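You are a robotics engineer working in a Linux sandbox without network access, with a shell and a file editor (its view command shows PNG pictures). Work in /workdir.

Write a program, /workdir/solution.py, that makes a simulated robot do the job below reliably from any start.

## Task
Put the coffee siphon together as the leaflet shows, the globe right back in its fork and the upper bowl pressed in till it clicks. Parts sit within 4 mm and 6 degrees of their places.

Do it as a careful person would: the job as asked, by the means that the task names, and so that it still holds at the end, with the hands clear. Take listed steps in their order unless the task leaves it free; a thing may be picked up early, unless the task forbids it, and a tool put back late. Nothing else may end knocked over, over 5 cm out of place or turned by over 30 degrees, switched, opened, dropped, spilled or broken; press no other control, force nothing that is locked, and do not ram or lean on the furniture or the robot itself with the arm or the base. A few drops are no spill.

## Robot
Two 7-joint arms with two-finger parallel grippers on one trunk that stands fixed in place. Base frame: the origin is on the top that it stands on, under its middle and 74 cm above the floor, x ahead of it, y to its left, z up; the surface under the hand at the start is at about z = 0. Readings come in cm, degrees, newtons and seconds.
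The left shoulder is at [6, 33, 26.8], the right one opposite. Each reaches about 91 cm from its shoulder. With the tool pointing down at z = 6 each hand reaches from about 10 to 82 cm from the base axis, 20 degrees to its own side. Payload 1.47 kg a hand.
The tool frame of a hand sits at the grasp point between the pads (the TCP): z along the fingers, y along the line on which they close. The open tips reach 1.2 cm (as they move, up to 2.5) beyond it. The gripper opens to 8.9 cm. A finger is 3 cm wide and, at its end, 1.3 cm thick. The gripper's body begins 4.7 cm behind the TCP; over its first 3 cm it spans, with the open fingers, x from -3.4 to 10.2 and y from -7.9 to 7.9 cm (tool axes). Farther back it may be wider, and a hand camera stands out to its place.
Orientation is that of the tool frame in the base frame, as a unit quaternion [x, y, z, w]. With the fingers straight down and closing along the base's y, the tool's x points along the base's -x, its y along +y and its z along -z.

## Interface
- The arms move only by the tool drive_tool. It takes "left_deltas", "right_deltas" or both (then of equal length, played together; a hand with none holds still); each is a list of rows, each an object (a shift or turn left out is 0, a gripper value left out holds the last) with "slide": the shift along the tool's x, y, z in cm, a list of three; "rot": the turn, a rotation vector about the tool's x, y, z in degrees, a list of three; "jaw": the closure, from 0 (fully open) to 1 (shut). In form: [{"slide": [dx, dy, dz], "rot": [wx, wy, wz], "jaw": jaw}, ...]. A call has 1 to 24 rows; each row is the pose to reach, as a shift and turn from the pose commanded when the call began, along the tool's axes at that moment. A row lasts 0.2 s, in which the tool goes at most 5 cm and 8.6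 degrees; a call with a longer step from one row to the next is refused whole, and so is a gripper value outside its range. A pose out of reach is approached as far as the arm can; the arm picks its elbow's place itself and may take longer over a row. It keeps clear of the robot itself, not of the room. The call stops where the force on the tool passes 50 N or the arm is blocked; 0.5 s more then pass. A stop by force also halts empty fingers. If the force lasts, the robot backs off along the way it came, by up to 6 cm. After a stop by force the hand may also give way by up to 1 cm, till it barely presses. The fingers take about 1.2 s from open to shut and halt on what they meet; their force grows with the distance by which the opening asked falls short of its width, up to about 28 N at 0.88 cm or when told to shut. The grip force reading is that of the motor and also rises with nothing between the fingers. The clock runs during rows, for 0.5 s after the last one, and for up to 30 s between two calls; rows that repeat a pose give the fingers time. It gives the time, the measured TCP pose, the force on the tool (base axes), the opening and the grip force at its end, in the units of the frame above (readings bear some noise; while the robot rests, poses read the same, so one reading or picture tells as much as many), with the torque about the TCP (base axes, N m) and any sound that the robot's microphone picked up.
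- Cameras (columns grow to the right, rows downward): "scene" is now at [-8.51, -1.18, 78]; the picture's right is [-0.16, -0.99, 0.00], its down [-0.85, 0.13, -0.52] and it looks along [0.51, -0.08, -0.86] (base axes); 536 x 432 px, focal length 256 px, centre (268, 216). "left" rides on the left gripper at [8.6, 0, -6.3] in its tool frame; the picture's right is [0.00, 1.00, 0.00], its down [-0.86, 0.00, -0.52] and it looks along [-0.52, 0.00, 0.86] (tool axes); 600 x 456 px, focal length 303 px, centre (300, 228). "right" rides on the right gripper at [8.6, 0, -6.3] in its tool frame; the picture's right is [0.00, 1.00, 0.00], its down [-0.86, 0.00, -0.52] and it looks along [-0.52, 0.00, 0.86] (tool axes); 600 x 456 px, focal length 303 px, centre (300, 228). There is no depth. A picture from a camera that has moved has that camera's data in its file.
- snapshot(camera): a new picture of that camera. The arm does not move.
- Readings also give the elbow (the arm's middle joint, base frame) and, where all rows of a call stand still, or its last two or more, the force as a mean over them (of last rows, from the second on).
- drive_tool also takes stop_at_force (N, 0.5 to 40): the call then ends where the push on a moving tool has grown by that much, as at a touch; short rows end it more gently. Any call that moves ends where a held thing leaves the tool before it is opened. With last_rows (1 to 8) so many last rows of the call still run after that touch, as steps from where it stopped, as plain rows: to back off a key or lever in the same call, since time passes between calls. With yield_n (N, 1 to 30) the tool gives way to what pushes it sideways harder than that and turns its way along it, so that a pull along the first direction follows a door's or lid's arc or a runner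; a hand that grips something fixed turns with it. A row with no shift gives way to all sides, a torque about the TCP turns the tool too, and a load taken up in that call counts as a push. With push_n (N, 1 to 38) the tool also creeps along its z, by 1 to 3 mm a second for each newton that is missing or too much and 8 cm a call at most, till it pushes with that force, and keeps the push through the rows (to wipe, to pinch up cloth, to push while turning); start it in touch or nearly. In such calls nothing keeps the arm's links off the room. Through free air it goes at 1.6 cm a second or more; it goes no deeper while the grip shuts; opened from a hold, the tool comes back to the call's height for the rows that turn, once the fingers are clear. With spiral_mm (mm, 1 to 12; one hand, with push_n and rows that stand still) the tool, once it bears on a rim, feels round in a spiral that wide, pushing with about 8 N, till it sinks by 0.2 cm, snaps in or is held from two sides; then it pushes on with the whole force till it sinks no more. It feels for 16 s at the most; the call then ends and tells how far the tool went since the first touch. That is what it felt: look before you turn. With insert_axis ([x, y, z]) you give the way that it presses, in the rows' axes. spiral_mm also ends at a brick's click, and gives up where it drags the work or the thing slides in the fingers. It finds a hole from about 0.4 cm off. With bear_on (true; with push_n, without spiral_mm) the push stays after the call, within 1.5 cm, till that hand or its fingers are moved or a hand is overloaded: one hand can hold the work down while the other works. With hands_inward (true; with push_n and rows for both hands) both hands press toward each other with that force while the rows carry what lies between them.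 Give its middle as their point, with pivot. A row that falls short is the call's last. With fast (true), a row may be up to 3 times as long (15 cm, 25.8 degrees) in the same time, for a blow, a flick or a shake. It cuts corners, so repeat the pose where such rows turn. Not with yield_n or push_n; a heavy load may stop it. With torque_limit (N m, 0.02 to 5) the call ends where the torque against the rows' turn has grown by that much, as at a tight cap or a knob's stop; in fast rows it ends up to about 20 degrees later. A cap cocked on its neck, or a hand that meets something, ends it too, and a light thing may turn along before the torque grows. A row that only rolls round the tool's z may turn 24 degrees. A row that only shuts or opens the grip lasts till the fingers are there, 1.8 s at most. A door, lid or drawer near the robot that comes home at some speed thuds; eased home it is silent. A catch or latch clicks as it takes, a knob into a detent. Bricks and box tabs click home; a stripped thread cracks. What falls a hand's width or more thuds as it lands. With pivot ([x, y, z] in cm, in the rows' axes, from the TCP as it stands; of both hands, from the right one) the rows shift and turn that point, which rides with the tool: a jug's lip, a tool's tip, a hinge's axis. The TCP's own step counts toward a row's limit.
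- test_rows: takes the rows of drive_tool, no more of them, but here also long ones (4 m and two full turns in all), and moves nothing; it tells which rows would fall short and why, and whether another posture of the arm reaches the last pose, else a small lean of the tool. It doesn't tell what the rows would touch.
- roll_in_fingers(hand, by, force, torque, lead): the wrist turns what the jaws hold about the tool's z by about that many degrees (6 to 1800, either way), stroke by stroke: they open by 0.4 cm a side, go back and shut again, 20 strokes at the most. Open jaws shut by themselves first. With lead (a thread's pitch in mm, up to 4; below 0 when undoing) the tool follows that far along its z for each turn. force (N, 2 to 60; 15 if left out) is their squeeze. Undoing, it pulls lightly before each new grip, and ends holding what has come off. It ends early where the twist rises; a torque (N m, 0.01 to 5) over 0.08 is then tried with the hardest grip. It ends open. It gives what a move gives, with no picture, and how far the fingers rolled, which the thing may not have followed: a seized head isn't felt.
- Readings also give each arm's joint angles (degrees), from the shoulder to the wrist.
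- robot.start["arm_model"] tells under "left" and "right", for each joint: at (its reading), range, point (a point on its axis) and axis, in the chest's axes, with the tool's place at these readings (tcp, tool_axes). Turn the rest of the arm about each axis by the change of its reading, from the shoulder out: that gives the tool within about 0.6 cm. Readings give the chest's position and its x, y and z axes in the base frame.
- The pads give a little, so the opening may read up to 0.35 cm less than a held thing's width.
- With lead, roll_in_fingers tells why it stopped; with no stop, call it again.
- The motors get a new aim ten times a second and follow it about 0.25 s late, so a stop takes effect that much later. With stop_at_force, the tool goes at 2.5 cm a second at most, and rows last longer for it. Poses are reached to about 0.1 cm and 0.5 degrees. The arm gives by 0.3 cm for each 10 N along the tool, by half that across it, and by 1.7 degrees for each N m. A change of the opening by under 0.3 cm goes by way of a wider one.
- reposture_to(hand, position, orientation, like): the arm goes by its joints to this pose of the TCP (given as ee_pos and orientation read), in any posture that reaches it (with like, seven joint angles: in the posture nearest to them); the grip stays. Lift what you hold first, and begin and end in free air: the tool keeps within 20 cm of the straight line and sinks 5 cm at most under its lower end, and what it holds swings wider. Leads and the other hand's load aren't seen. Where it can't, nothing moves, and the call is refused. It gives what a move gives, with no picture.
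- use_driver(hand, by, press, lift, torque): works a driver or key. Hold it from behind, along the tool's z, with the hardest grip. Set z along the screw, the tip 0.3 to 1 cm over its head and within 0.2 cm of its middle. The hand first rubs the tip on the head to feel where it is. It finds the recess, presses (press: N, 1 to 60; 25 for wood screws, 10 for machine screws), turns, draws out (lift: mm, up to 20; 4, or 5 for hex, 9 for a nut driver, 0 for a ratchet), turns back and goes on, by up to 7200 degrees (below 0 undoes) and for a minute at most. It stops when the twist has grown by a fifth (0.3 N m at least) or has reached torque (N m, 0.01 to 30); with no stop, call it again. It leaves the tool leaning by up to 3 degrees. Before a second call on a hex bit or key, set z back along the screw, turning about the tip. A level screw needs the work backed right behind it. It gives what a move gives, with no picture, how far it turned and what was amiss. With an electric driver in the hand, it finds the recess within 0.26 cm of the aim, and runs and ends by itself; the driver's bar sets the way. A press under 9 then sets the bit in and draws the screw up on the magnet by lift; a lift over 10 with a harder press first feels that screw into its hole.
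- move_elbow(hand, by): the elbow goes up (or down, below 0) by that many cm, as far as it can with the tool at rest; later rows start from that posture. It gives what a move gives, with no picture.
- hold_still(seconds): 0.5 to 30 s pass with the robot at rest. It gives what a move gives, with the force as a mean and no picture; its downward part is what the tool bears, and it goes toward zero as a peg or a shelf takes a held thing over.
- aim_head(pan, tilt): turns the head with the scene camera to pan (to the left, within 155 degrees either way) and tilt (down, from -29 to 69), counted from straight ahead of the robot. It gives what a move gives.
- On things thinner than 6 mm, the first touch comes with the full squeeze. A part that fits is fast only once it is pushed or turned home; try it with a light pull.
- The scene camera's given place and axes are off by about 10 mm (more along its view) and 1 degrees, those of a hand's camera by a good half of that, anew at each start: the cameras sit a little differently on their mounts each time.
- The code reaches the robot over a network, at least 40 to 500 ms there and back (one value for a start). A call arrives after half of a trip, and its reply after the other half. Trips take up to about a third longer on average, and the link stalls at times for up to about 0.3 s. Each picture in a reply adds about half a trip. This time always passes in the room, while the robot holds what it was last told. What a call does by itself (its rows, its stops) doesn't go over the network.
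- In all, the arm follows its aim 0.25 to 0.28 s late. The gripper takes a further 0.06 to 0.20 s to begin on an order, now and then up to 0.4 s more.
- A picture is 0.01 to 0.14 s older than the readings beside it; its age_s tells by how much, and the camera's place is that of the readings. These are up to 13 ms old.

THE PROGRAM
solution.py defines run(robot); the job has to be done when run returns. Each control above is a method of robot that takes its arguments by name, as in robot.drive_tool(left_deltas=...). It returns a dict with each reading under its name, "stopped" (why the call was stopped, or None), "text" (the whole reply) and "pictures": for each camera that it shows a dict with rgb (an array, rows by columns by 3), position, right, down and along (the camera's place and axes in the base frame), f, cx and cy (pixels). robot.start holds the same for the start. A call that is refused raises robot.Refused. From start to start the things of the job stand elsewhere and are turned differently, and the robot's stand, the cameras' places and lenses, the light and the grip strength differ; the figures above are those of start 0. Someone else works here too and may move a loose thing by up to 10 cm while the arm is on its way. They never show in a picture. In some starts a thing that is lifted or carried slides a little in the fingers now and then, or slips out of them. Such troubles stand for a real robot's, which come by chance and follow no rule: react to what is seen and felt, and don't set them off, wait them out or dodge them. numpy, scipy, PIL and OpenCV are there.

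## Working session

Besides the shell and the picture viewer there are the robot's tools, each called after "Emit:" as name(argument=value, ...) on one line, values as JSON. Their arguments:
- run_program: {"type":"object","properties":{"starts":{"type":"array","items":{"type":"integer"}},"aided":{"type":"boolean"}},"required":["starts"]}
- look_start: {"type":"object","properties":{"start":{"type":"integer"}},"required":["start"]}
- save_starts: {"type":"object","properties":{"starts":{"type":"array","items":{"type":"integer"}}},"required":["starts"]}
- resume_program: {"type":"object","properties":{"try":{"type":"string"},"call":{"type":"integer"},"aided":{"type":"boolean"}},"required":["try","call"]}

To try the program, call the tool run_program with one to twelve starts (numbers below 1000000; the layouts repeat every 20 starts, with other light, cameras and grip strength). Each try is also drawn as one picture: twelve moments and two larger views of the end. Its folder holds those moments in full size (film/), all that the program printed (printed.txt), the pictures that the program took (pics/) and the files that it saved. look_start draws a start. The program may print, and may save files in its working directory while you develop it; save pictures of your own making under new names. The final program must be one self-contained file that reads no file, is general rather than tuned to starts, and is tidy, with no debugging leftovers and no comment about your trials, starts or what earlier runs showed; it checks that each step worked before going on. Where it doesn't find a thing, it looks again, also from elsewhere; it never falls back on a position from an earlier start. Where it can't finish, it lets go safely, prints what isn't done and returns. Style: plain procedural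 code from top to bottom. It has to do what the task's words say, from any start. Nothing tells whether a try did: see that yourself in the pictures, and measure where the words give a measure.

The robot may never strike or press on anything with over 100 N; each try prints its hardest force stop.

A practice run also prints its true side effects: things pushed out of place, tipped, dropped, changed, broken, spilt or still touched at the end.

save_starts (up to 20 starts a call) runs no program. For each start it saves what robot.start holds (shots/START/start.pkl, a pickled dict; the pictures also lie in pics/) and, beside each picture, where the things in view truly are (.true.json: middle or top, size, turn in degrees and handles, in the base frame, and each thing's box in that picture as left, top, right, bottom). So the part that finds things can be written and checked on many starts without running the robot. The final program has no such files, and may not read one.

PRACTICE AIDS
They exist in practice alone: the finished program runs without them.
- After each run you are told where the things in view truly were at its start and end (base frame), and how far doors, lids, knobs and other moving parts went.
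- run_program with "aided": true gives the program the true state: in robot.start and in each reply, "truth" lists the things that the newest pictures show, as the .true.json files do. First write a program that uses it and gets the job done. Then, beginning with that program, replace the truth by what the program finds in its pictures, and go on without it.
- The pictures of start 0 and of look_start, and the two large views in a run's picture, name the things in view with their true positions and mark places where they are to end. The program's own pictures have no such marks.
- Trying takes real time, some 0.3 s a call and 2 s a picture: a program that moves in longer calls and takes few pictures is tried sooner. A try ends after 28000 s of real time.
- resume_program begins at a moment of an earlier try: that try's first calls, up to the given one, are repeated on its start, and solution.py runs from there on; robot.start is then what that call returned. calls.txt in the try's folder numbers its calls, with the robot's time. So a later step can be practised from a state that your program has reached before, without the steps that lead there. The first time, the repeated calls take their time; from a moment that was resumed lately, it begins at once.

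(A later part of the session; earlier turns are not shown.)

```bash
cd /workdir && cat src/d_search.py src/e_move.py
```

```text
# ---------------------------------------------------------------- searching pictures for things

CELL = 0.5
WHOLE_AREA = (-45, 95, -90, 90)


def resting(name, tilt, height=0.0):
    """A thing's pose when it rests at this tilt on a surface, with its middle over the origin."""
    T = turn(y=tilt)
    low = apply(T, SHAPES[name]["edges"][:, 0])[:, 2].min()
    return shift(-centre_of(name, T)[0] * (tilt != 0), 0, height - low) @ T


RESTING = {name: [resting(name, tilt) for tilt in tilts] for name, tilts in {
    "stand": [0], "rest": [0], "leaflet": [0], "burner": [0, 90], "globe": [0, 102], "bowl": [79], "rod": [93],
    "lid": [0, 135]}.items()}


def colour_maps(picture):
    """How dark, warm and pale each pixel is against the table, how much like a thin line, and whether it counts."""
    if "maps" not in picture:
        image = picture["image"] + 2
        counts = np.ones(image.shape[:2], np.float32)
        pixels, local = project(picture, picture["hiding"][:, :3])
        for pixel, depth, r in zip(pixels, local[:, 2], picture["hiding"][:, 3]):
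            if depth > r and abs(pixel).max() < 3000:
                cv2.circle(counts, pixel.round().astype(int).tolist(), int(1.1 * picture["f"] * r / depth), 0, -1)
        table = np.stack(np.meshgrid(np.arange(-5, 60.0), np.arange(-35, 25.0), [0]), -1).reshape(-1, 3)
        u, v = project(picture, table[in_picture(picture, table)])[0].astype(int).T
        plain = image[v, u][counts[v, u] > 0]
        image = image / np.median(plain if len(plain) > 150 else image[counts >= counts.max()], 0)
        level = image.mean(2)
        chroma = cv2.GaussianBlur((image[..., 0] - image[..., 2]) / (3 * level), (0, 0), 1)
        warm = np.clip((chroma - 0.07) / 0.06, 0, 1)
        dark = np.clip((0.9 - level) / 0.35, 0, 1) * (1 - warm)
        pale = np.clip((chroma - 0.012) / 0.015, 0, 1) * (1 - warm) * np.clip((level - 0.5) / 0.2, 0, 1)
        pale = cv2.morphologyEx(pale, cv2.MORPH_CLOSE, np.ones((9, 9)))
        line = np.clip(abs(level - cv2.medianBlur(level, 5)) / 0.04, 0, 1)
        picture["maps"] = [m.astype(np.float32) * counts for m in (dark, warm, pale, line)], counts
    return picture["maps"]


def seen_from_above(pictures, colour, z, area, cell):
    """A colour's share at this height over the area, as a mean over the pictures."""
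    x, y = np.meshgrid(np.arange(area[0], area[1], cell), np.arange(area[2], area[3], cell))
    total, weight = np.zeros(x.shape, np.float32), np.full(x.shape, 0.7, np.float32)
    for picture in pictures:
        (maps, counts), M = colour_maps(picture), inverse(camera_pose(picture))[:3]
        K = np.array([[picture["f"], 0, picture["centre"][0]], [0, picture["f"], picture["centre"][1]], [0, 0, 1]])
        plane = M @ [[cell, 0, area[0]], [0, cell, area[2]], [0, 0, z], [0, 0, 1]]
        ahead = M[2, 0] * x + M[2, 1] * y + M[2, 2] * z + M[2, 3] > 3
        for target, source in ((total, maps[colour]), (weight, counts)):
            target += ahead * cv2.warpPerspective(source, K @ plane, x.shape[::-1],
                                                  flags=cv2.INTER_LINEAR | cv2.WARP_INVERSE_MAP)
    return total / weight


def pattern(name, T):
    """Points that tell a thing by their colour from above: (points, colours, weights)."""
    if name == "leaflet":
        y, z = (a.ravel() for a in np.meshgrid(np.arange(-24, 25, 6.0), np.arange(3, 34, 6.0)))
        weights = np.where((abs(y) < 21) & (z < 30), 1, -1.2)
        points = np.r_[apply(BOARD, np.c_[0 * y, y, z]), [[13, y, 0] for y in range(-18, 19, 6)]]
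        return points, np.full(len(points), PALE), np.r_[weights, np.full(7, -1.2)]
    inset = {"stand": 0.8, "rest": 0.8, "globe": 0.45, "rod": 0.4}.get(name, 0.6)
    index = outline(name, T, np.array([0, 0, 1000.0]))
    edges, colours = SHAPES[name]["edges"][index], SHAPES[name]["colour"][index]
    points = apply(T, edges[:, 0])
    outward = unit((edges[:, 2] + edges[:, 3]) @ T[:3, :3].T * [1, 1, 0])
    keep = in_sight(points + 100 * UP, points + 0.1 * outward, {name: T}, np.zeros((0, 4))) & (colours != STEEL)
    keep &= in_sight(points - 100 * UP, points + 0.8 * outward, {name: T}, np.zeros((0, 4)))
    _, spaced = np.unique(np.round(points[keep] / (1.4 * inset)), axis=0, return_index=True)
    marks = []
    for point, way, colour in zip(points[keep][spaced], outward[keep][spaced], colours[keep][spaced]):
        if colour == GLASS:
            marks += [(point, GLASS, 1), (point + 2 * inset * way, GLASS, -0.5), (point - inset * way, DARK, -0.3)]
        else:
            marks += [(point - inset * way, colour, 1), (point + (0.4 + inset) * way, colour, -0.9)]
    return [np.array(column) for column in zip(*marks)]


def guesses(pictures, name, poses, area, count):
    """Likely poses of a thing, from the colours in the pictures."""
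    cell, rim, layers, found = 3 * CELL if name == "leaflet" else CELL, 28, {}, []
    wide = np.array(area) + np.array([-1, 1, -1, 1]) * rim * cell
    for pose in poses:
        points, colours, weights = pattern(name, pose)
        keys = [(c, cell * 2 * round(z / cell / 2)) for c, z in zip(colours, points[:, 2])]
        for key in set(keys) - set(layers):
            layers[key] = seen_from_above(pictures, *key, wide, cell)
        rows, cols = np.array(layers[keys[0]].shape) - 2 * rim
        turns = range(0, 360, 10) if name in FIXTURES or pose[2, 2] < 0.99 else [0]
        scores = np.zeros((len(turns), rows, cols), np.float32)
        for score, angle in zip(scores, turns):
            cells = np.round(apply(turn(z=angle), points)[:, :2] / cell).astype(int) + rim
            for (i, j), key, weight in zip(cells, keys, weights / weights[weights > 0].sum()):
                cv2.scaleAdd(layers[key][j:j + rows, i:i + cols], weight, score, score)
        for _ in range(count):
            k, j, i = np.unravel_index(scores.argmax(), scores.shape)
            found.append((scores[k, j, i], shift(area[0] + i * cell, area[2] + j * cell) @ turn(z=turns[k]) @ pose))
            scores[np.arange(k - 2, k + 3) % len(turns), max(j - 5, 0):j + 6, max(i - 5, 0):i + 6] = -1
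    return sorted(found, key=lambda guess: -guess[0])[:count]


def clashes(name, T):
    """Whether a thing at this pose would stick in another one or in the robot."""
    points = apply(T, thing_balls(name)[:, :3])
    balls = np.r_[MAST[:3], column_balls("left"), column_balls("right")]
    inside = distance(surroundings(name, "unseen"), points, 1.0, opaque_only=True) < -0.3
    return inside.mean() > 0.08 or balls_gap(np.c_[points, np.zeros(len(points))], balls) < -2.5


def recognise(pictures, name, candidates, cameras=()):
    """Fit the candidate poses of a thing to the pictures and keep the best, if it is good enough."""
    errors, best = dict(state["errors"]), None
    reaches = (16, 12, 8, 6, 4, 3, 2) if name == "leaflet" else (10, 7, 5, 3, 2, 2)
    for T in candidates:
        state["errors"] = dict(errors)
        things, support = fit(pictures, {**surroundings("unseen"), name: T}, {name: on_table(name, T, 2)},
                              reaches, cameras)
        share, sought = support[name]
        if sought > 25 and share > ENOUGH[name] and (not best or share > best[0]):
            best = share, things[name], state["errors"]
            if share > ENOUGH[name] + 0.25:
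                break
    state["errors"] = best[2] if best else errors
    if best:
        state["things"][name] = best[1]
    return bool(best)


ENOUGH = {"stand": 0.5, "rest": 0.42, "leaflet": 0.38, "burner": 0.48, "globe": 0.42, "bowl": 0.36, "rod": 0.38,
          "lid": 0.55}


def find(pictures, name, area=WHOLE_AREA, cameras=()):
    """Search the pictures for a thing, resting in any way within the area. Tells whether it is there."""
    state["things"].pop(name, None)
    if name == "rod" and "rest" in state["things"]:
        if recognise(pictures, name, [state["things"]["rest"] @ turn(z=a) @ ROD_IN_REST for a in (0, 180)]):
            return True
    found = guesses(pictures, name, RESTING[name], area, 12)
    return recognise(pictures, name, [T for score, T in found if score > 0.4 * found[0][0]
                                      and not clashes(name, T)][:5], cameras)


# ---------------------------------------------------------------- moving

def call(control, **arguments):
    """Use one of the robot's controls and keep its readings."""
    reply = getattr(state["robot"], control)(**arguments)
    if "left_ee_pos" in reply:
        state["reading"] = reply
        if state["held"]:
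            hand, name, hold = state["held"]
            state["things"][name] = tool_pose(hand) @ inverse(hold)
    return reply


def drive(hand, poses, **options):
    """Move the tool through the poses, one row each. Returns why it stopped, or None."""
    for first in range(0, len(poses), 24):
        part = poses[first:first + 24]
        twists = [to_twist(inverse(state["aim"][hand]) @ T) for T in part]
        rows = [{"slide": d[:3].tolist(), "rot": d[3:].tolist()} for d in twists]
        stopped = call("drive_tool", **{hand + "_deltas": rows}, **options)["stopped"]
        state["aim"][hand] = tool_pose(hand) if stopped else part[-1]
        if stopped:
            return stopped
    return None


def glide(hand, *poses, step=2.0, **options):
    """Move the tool in straight lines from pose to pose. Returns why it stopped, or None."""
    return drive(hand, polyline([state["aim"][hand], *poses], step, 2 * step)[1:], **options)


def set_opening(hand, width):
    call("drive_tool", **{hand + "_deltas": [{"jaw": float(np.clip(1 - width / OPEN, 0, 1))}]})


def rest(seconds=0.5):
    return call("hold_still", seconds=seconds)


def surroundings(*without):
    return {name: T for name, T in state["things"].items() if name not in without}


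def travel(hand, goal, route):
    """Take the arm along a route in joint space, to end with its tool at the goal."""
    stops = []
    for a, b in zip(route, route[1:]):
        stops += list(np.linspace(a, b, int(abs(b - a).max() / 60) + 2)[1:])
    for k, q in enumerate(stops):
        T = goal if k == len(stops) - 1 else chain(hand, q)[0][0]
        try:
            reply = call("reposture_to", hand=hand, position=T[:3, 3].tolist(),
                         orientation=Rotation.from_matrix(T[:3, :3]).as_quat().tolist(), like=q.tolist())
        except state["robot"].Refused as refusal:
            raise Trouble(f"the {hand} arm found no way: {refusal}") from refusal
        state["aim"][hand] = tool_pose(hand) if reply["stopped"] else T
        if reply["stopped"]:
            raise Trouble(f"the {hand} arm stopped: {reply['stopped']}")


def go_to_one_of(hand, poses, tries=6):
    """Take the empty hand to the easiest of the poses. Tells whether there was one."""
    things, balls = surroundings(), hand_balls(opening(hand))
    poses = poses[world_gap(moved(poses, balls), things) > 2.5]
    if len(poses):
        for _, i, q in rank_postures(hand, poses[:, None], things, joints(hand), tries)[:4]:
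            route = joint_route(hand, joints(hand), q[0], things, balls)
            if route:
                travel(hand, poses[i], route)
                return True
    return False


def park(hand):
    """Fold an arm away, high and to its own side."""
    side = 1 if hand == "left" else -1
    for x, y in ((22, 62), (34, 50), (6, 66)):
        poses = np.array([shift(x, side * y, 46) @ turn(z=a) @ turn(x=180) for a in range(0, 360, 30)])
        if np.linalg.norm(tool_pose(hand)[:3, 3] - poses[0, :3, 3]) < 2 or go_to_one_of(hand, poses):
            return


CAMERA = shift(8.6, 0, -6.3) @ turn(y=-31.2) @ turn(z=90)


def view_poses(target, away, leans, bearings, rolls=range(0, 360, 30)):
    """Tool poses that aim the hand's camera at a point, leaning from straight above toward the bearings."""
    return np.array([shift(*target) @ turn(z=b) @ turn(y=lean) @ shift(z=away) @ turn(z=r - b) @ turn(x=180)
                     for lean in leans for b in bearings for r in rolls]) @ inverse(CAMERA)
```

```bash
cd /workdir && cat src/f_plan.py src/g_look.py dev/r_phys.py
```

```text
# ---------------------------------------------------------------- ways to take a part and to put it in

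PARTS = ("burner", "globe", "bowl", "rod", "lid")
HOST = {"burner": "stand", "globe": "stand", "bowl": "globe", "rod": "bowl", "lid": "bowl"}
SEAT = {"burner": BASE_TOP, "globe": FORK_TOP - COLLAR_LOW, "bowl": GLOBE_TOP - BOWL_SEAT,
        "rod": BOWL_RIM - 1.0 - ROD_TOP, "lid": BOWL_RIM - LID_SEAT}
BURNER_LEAN = 7


def grip(width, height, inset, tilt, cost=0.0, final=True):
    """A hold across a part's axis, whose point at this height lies inset from the fingertips.

    tilt: the hand's angle from the axis, above 0 with its camera underneath.
    final: whether the part can be put in with this hold, and not only be moved on the table.
    """
    pose = shift(z=height) @ turn(y=tilt) @ turn(x=180) @ shift(z=inset - tip_depth(width))
    return {"width": width, "pose": pose, "cost": cost, "final": final}


GRIPS = {
    "burner": [grip(5.0, 2.5, 0.9, 42, 0.5), grip(5.0, 2.45, 0.85, -66)]
    + [grip(5.0, 1.9, 1.0, t, final=False) for t in (0, -25, 25)],
    "globe": [grip(4.92, 10.9, 1.0, 0)] + [grip(4.92, 11.2, 0.95, t, 3) for t in (-20, 20)],
    "bowl": [grip(5.84, 15.2, 1.5, t, abs(abs(t) - 80) / 40) for t in (-95, -75, -55, 55, 75, 95)]
    + [grip(3.1, 8.0, 1.0, t, 1, final=False) for t in (-90, 90)],
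    "rod": [grip(1.3, 11.8, 0.9, 0)] + [grip(1.3, 12.0, 0.8, t, 3) for t in (-25, 25)],
    "lid": [grip(1.78, 2.5, 0.9, 0)] + [grip(1.78, 2.8, 0.7, t, 3) for t in (-20, 20)],
}


def seat(name):
    """Where a part belongs, with the x axis of the stand."""
    host = state["things"][HOST[name]]
    z = host[:3, 2]
    y = unit(np.cross(z, state["things"]["stand"][:3, 0]))
    T = host.copy()
    T[:3, :3] = np.array([np.cross(y, z), y, z]).T
    return T @ shift(z=SEAT[name])


def between(poses, counts):
    """A path through the poses with so many steps from each to the next."""
    out = [poses[0]]
    for a, b, n in zip(poses, poses[1:], counts):
        d = to_twist(inverse(a) @ b)
        out += [a @ from_twist(d * k / n) for k in range(1, n + 1)]
    return np.array(out)


def way_in(name, hold, spin):
    """Four poses of a part on its way to its seat, the seat last. hold is the tool's pose on the part."""
    T, spun = seat(name), turn(z=spin)
    if name == "burner":
        side = -np.sign(hold[0, 2])
        lean = shift(2.45 * side) @ turn(y=BURNER_LEAN * side) @ shift(-2.45 * side)
        return np.array([T @ spun @ shift(side * x, 0, z) @ lean for x, z in ((6, 5), (4, 0.9), (0, 0.9), (0, 0))])
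    if name == "globe":
        return np.array([T @ shift(x, 0, z) @ spun for x, z in ((8, 4), (7.5, 0.35), (0, 0.35), (0, 0))])
    heights = {"bowl": (13, 11, 2.5, 0), "rod": (14.5, 13, 7, 2.8), "lid": (6, 3, 1.2, 0)}[name]
    return np.array([T @ shift(z=z) @ spun for z in heights])


def way_out(name, tool):
    """Where the open hand draws back to from a part that it has put in."""
    if name == "burner":
        return shift(*(-7 * unit(tool[:3, 2] * [1, 1, 0]) + UP)) @ tool
    return tool @ shift(z=-7)


def squeeze_cost(gap):
    return 2.5 * np.maximum(1.2 - gap, 0) ** 2 + 0.2 * np.maximum(3 - gap, 0)


def ways_to_put(name, hold, width, spins=range(0, 360, 15)):
    """Tool paths that put a part in and leave it, as (cost, path, spin)."""
    things, found = surroundings(name), []
    strangers = surroundings(*PARTS[:PARTS.index(name) + 1], "stand")
    balls, load = hand_balls(width + 0.8), thing_balls(name)
    for spin in spins:
        poses = way_in(name, hold, spin)
        path = between([*(poses @ hold), way_out(name, poses[-1] @ hold)], (2, 4, 1, 3))
        palm = world_gap(moved(path, PALM), things).min()
        if palm < 0.35 or world_gap(moved(path, balls), things).min() < 0.05:
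            continue
        gap = min(palm, world_gap(moved(path[:8] @ inverse(hold), load), strangers).min())
        if gap > 0.35:
            found.append((squeeze_cost(gap), path, spin))
    return found


def ways_clear(name, T, tool, balls):
    """The poses by which a hand that holds a thing gets it clear of the others, and their cost; or None."""
    things, load = surroundings(name), thing_balls(name)
    at_first = np.minimum(distance(things, apply(T, load[:, :3])) - 0.15, 0.4)
    floor = -1.0 if at_first.min() < -0.5 else np.minimum(at_first, 0.4)
    slides = [(0, 0, 0)] + [(d * np.cos(a), d * np.sin(a), 0.5) for d in (2, 5, 9, 13)
                            for a in np.arctan2(T[1, 2], T[0, 2]) + np.arange(8) * np.pi / 4]
    for slide in np.array(slides, float):
        moves = between([np.eye(4), shift(z=slide[2]), shift(*slide), shift(*slide[:2], 8)], (1, 6, 6))
        gaps = distance(things, apply(moves @ T, load[:, :3]).reshape(-1, 3)).reshape(len(moves), -1)
        if (gaps >= floor).all() and world_gap(moved(moves @ tool, balls), things).min() > 0.2:
            return moves[[1, 7, 13]] @ tool, 0.3 * np.linalg.norm(slide)
    return None


def ways_to_take(name, T, hold):
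    """Tool paths that take a thing and lift it, as (cost, path, opening on the way there)."""
    things, found = surroundings(name), []
    shut = hand_balls(hold["width"])
    if world_gap(moved(shift(z=50) @ hold["pose"], PALM)[None], {name: shift(z=50)})[0] < 0.3:
        return []
    tools = np.array([T @ turn(z=spin) @ hold["pose"] for spin in range(0, 360, 15)])
    tools = tools[tools[:, 2, 2] < -0.2]
    for tool in tools[world_gap(moved(tools, shut), things) > 0.25] if len(tools) else []:
        best = None
        for extra, before in [(e, b) for e in (2.6, 1.2) for b in (tool @ shift(z=-7), shift(z=7) @ tool)]:
            width = min(hold["width"] + extra, OPEN)
            balls = moved(between([before, tool], [5]), hand_balls(width))
            gap = world_gap(balls, things).min()
            cost = squeeze_cost(gap) + (2.6 - extra) * 0.7
            if gap > 0.25 and (not best or cost < best[0] - 0.05) and world_gap(balls[:-1], {name: T}).min() > 0.2:
                best = cost, before, width
        clear = best and ways_clear(name, T, tool, shut)
        if clear:
            roll = abs(np.degrees(np.arcsin(tool[2, 1])))
            found.append((best[0] + clear[1] + roll / 15 + hold["cost"],
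                          between([best[1], tool, *clear[0]], (2, 1, 3, 2)), best[2]))
    return found


def best_postures(hand, ways, things, tries=8):
    """The ways that the arm can follow, as (cost, way, postures), the best first."""
    if not ways:
        return []
    ranked = rank_postures(hand, np.array([way[1] for way in ways]), things, joints(hand), tries)
    return sorted([(cost + ways[i][0], ways[i], q) for cost, i, q in ranked], key=lambda entry: entry[0])


def direct_plans(name, T):
    """Ways to take a part so that the same hand can put it in, as (cost, hand, hold, way, postures)."""
    plans = []
    for hold in GRIPS[name]:
        takes = ways_to_take(name, T, hold) if hold["final"] else []
        puts = ways_to_put(name, hold["pose"], hold["width"]) if takes else []
        for hand in HANDS:
            ends = best_postures(hand, puts, surroundings(name))
            if ends:
                spare = ends[min(3, len(ends) - 1)][0] + 2 / len(ends)
                plans += [(cost + spare, hand, hold, way, q)
                          for cost, way, q in best_postures(hand, takes, surroundings())[:3]]
    return sorted(plans, key=lambda plan: plan[0])


def hold_on(T, tool):
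    """The tool's pose on a part, with the part's frame spun about its axis as in the grips."""
    hold = inverse(T) @ tool
    return turn(z=-np.degrees(np.arctan2(hold[0, 1], -hold[1, 1]))) @ hold
# ---------------------------------------------------------------- looking

def look(camera):
    rest()
    return as_picture(camera, call("snapshot", camera=camera)["pictures"][camera])


def middle(name):
    return apply(state["things"][name], np.mean(SHAPES[name]["box"], 0)[None])[0]


def good_views(hand, point, marks, earlier, away=(24, 32), leans=(45, 62, 78)):
    """Tool poses from which the marks show, in groups, the most telling first.

    earlier: the directions from which they have been seen.
    """
    balls = np.r_[MAST, body_balls(other(hand))[:22], moved(tool_pose(other(hand)), PALM[PALM[:, 3] > 0]),
                  column_balls("left"), column_balls("right")]
    poses = np.concatenate([view_poses(point, d, leans, range(0, 360, 20), range(0, 360, 45)) for d in away])
    poses = poses.reshape(-1, 8, 4, 4)
    eyes, scores = (poses[:, 0] @ CAMERA)[:, :3, 3], []
    for eye in eyes:
        sameness = max([abs(unit((eye - point)[:2]) @ unit(way[:2])) for way in earlier], default=0)
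        scores.append(in_sight(eye, marks, state["things"], balls, 3.3).mean() - 0.4 * sameness ** 2
                      - np.linalg.norm(eye - point) / 100 - 0.15 * unit(eye - point)[2])
    order = np.argsort(scores)[::-1]
    return [poses[order[k:k + 6]].reshape(-1, 4, 4) for k in range(0, 60, 6)]


def look_round(hand, point, marks, count, earlier=(), **where):
    """Pictures of the marks by one hand's camera from different sides."""
    pictures, earlier = [], list(earlier)
    for _ in range(count):
        if not any(go_to_one_of(hand, poses) for poses in good_views(hand, point, marks, earlier, **where)):
            break
        pictures.append(look(hand))
        earlier.append(pictures[-1]["pose"][:3, 3] - point)
    return pictures


def axis_marks(name, low, high):
    return apply(state["things"][name], np.linspace(low, high, 5)[:, None] * UP)
import pickle,time
TRUTH={};N=[0];LAST=[0]
_call=call
def call(control,**a):
    r=_call(control,**a); N[0]+=1; LAST[0]=r
    for t in r.get('truth') or []: TRUTH[NAMES[t['name']]]=t
    return r
LOG=[]
_look=look
def look(c):
    p=_look(c); q=dict(p); q['image']=None; q['rgb']=LAST[0]['pictures'][c]['rgb']; LOG.append(dict(pic=q,things=dict(state['things']),truth=dict(TRUTH),held=state['held'],errors=dict(state['errors']),reading={k:v for k,v in state['reading'].items() if k not in('pictures','text')})); return p
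def P(*a): print(f"[{state['reading']['time_s']:.0f}]",*a,flush=True)
def tr(n):
    t=TRUTH[n]; T=state['things'][n]; c=apply(T,np.mean(SHAPES[n]['box'],0)[None])[0]
    return f"{n} err {c-np.array(t['centre'])} tilt {angle_between(T[:3,2],UP):.1f}/{t['tilt']}"
def rd(h): 
    r=state['reading']; return f"w {r[h+'_gripper_width']} gf {r[h+'_grip_force']} F {r[h+'_force']} M {r[h+'_moment']} lag {to_twist(inverse(state['aim'][h])@tool_pose(h))} stop {str(r.get('stopped'))[:50]}"
def txt(): return [l for l in state['reading']['text'].split('\n') if not l.startswith(('left_','right_','chest','head','time','left joints','right joints','stopped'))]
def survey():
    for h in HANDS: glide(h,shift(z=44-tool_pose(h)[2,3])@tool_pose(h),step=4)
    for h in HANDS: park(h)
    call('aim_head',pan=0,tilt=62)
    pics=[look('scene')]
    for h in HANDS:
        sd=1 if h=='left' else -1
        for (x,y),lean,bear,roll in [((50,0),15,135,90),((42,20),12,60,180),((22,0),20,45,260)]:
            if go_to_one_of(h,view_poses((x,sd*y,0),54,[lean],[sd*bear],[90+sd*(roll+d) for d in(-20,0,20)])): pics.append(look(h))
        park(h)
    return pics
def take(name):
    plans=direct_plans(name,state['things'][name])
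    for cost,hand,hold,(_,path,width),q in plans:
        route=joint_route(hand,joints(hand),q[0],surroundings(),hand_balls(width))
        if route: break
    else: raise Trouble('no plan')
    P('take',name,hand,f"cost {cost:.1f} tilt {np.degrees(np.arctan2(-hold['pose'][0,2],-hold['pose'][2,2])):.0f} width {width}",len(route),tr(name))
    set_opening(hand,width); travel(hand,path[0],route)
    on=inverse(state['things'][name])@path; pics=[]
    for k in range(2):
        pics.append(look(hand)); T=state['things'][name]
        state['things'],sup=fit(pics,state['things'],{name:on_table(name,T)},(8,6,4,3,2,2))
        if sup[name][0]<.4:
            P(' LOW',sup,TRUTH[name]['centre'],TRUTH[name]['yaw']); best=None
            for a in (-10,0,10):
                d=np.array(TRUTH[name]['centre'])-middle(name); c=shift(*middle(name)); T2=shift(*d)@c@turn(z=a)@inverse(c)@T
                r=fit(pics[-1:],{**state['things'],name:T2},{name:on_table(name,T2)},(12,8,6,4,3,2,2))
                if not best or r[1][name][0]>best[1][name][0]: best=r
            state['things'],sup=best
        P(' seen',sup,to_twist(inverse(T)@state['things'][name]),tr(name))
        if k==0: glide(hand,state['things'][name]@on[0]); s=glide(hand,state['things'][name]@on[1],stop_at_force=8)
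        else: s=glide(hand,state['things'][name]@on[2],stop_at_force=8)
        P(' ',rd(hand))
    P(' dq',joints(hand)-q[2])
    set_opening(hand,0); P(' shut',rd(hand),txt())
    lifts=state['things'][name]@on[3:]
    state['held']=(hand,name,hold_on(state['things'][name],tool_pose(hand)))
    glide(hand,*lifts,stop_at_force=15); rest(1); P(' lifted',rd(hand),txt())
    return hand,hold
def refit_held(pics,hosts):
    hand,name,hold=state['held']; old=dict(state['things'])
    loose={name:(tool_pose(hand),(.3,.1,.3,.2,.2 if name in('burner','lid') else 2,.2))}
    for n in hosts: loose[n]=(old[n],(.3,.3,.3,FIRM,FIRM,1 if n=='stand' else FIRM))
    state['things'],sup=fit(pics,old,loose,(8,6,4,3,2,2))
    new=inverse(state['things'][name])@tool_pose(hand)
    P(' held',sup,'slip',to_twist(inverse(hold)@new),tr(name),*[to_twist(inverse(old[n])@state['things'][n]) for n in hosts])
    state['held']=(hand,name,new)
def put(name,hand,grip_):
    look(hand)
    hold=state['held'][2]; things=surroundings(name)
    load=np.r_[hand_balls(grip_['width']),moved(inverse(hold),thing_balls(name))]
    for cost,(_,path,spin),q in best_postures(hand,ways_to_put(name,hold,grip_['width']),things)[:6]:
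        route=joint_route(hand,joints(hand),q[0],things,load,None if name=='bowl' else hold[2,:3])
        if route: break
    else: raise Trouble('no put')
    P('put',name,f'cost {cost:.1f} spin {spin}',len(route))
    travel(hand,path[0],route); P(' there',rd(hand),txt())
    glide(hand,way_in(name,hold,spin)[1]@hold,stop_at_force=8)
    pics=[look(hand)]; H=HOST[name]
    top=seat(name)[:3,3]+UP*{'burner':0,'globe':9.7,'bowl':9.65,'rod':13,'lid':0}[name]
    marks=np.r_[axis_marks(name,0,SHAPES[name]['box'][1][2]),[top]*3]
    pics+=look_round(other(hand),marks[[0,4,5]].mean(0),marks,2,[tool_pose(hand)[:3,0]])
    refit_held(pics,[H]); hold=state['held'][2]
    if arm_gap(hand,q,things).min()<2: park(other(hand))
    W=way_in(name,hold,spin)@hold
    glide(hand,W[1]); glide(hand,W[2],step=1,stop_at_force=6); P(' before',rd(hand),txt())
    pics=[look(hand),look(other(hand))]; refit_held(pics,[H]); hold=state['held'][2]; W=way_in(name,hold,spin)@hold
    glide(hand,W[2]); 
    if name=='rod': glide(hand,W[3],step=.5,stop_at_force=3)
    else: glide(hand,shift(z=-.4)@W[3],step=.2,stop_at_force=4)
    P(' down',rd(hand),txt(),to_twist(inverse(W[3])@tool_pose(hand))); P(' dq',joints(hand)-q[7])
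    if name=='bowl':
        for k in range(10):
            s=glide(hand,shift(z=-.2)@state['aim'][hand],step=.2); P('  press',rd(hand),txt(),tool_pose(hand)[2,3]-W[3][2,3])
            if s or state['reading'][hand+'_force'][2]>32 or 'click' in state['reading']['text']: break
    look(other(hand)); state['held']=None
    set_opening(hand,grip_['width']+.8); P(' open',rd(hand),txt())
    glide(hand,way_out(name,tool_pose(hand)),stop_at_force=8); P(' out',rd(hand),txt())
    pics=[look(hand),look(other(hand))]; S=seat(name); state['things'][name]=S
    state['things'],sup=fit(pics,state['things'],{name:(S,(.5,.5,.5,3,3,FIRM))},(8,6,4,3,2,2))
    P(' result',sup,to_twist(inverse(S)@state['things'][name]),tr(name),TRUTH[name]['centre'])
    park(other(hand))
def run(robot):
    try: run2(robot)
    finally: pickle.dump(LOG,open('log.pkl','wb'))
def run2(robot):
    np.set_printoptions(precision=2,suppress=True,linewidth=170,legacy='1.25')
    st=robot.start
    state.update(robot=robot,arms=st['arm_model'],chest=np.array(st['chest position']),reading=st,plans=0,held=None,things={'unseen':np.eye(4)},errors={c:np.zeros(6) for c in CAMERA_SLACK})
    state['aim']={h:tool_pose(h) for h in HANDS}
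    pics=survey()
    L=min(BOWL_XY,key=lambda k:np.linalg.norm(np.array(BOWL_XY[k])-TRUTH['bowl']['centre'][:2]))
    T=true_things({t['name']:t for t in TRUTH.values()},L); cams=tuple(CAMERA_SLACK)
    th,sup=fit(pics,T,{n:on_table(n,T[n]) for n in ('stand','rest')},(10,8,6,4,3,2),cams)
    state['things'],sup=fit(pics,th,{n:on_table(n,th[n]) for n in th if n!='leaflet'},(6,5,4,3,2,2),cams)
    for name in PARTS:
        P('CHECKPOINT',N[0],name,TRUTH['bowl']['centre']); pickle.dump({k:v for k,v in state.items() if k!='robot'},open(f'state_{name}.pkl','wb'))
        hand,hold=take(name); put(name,hand,hold); park(hand)
```

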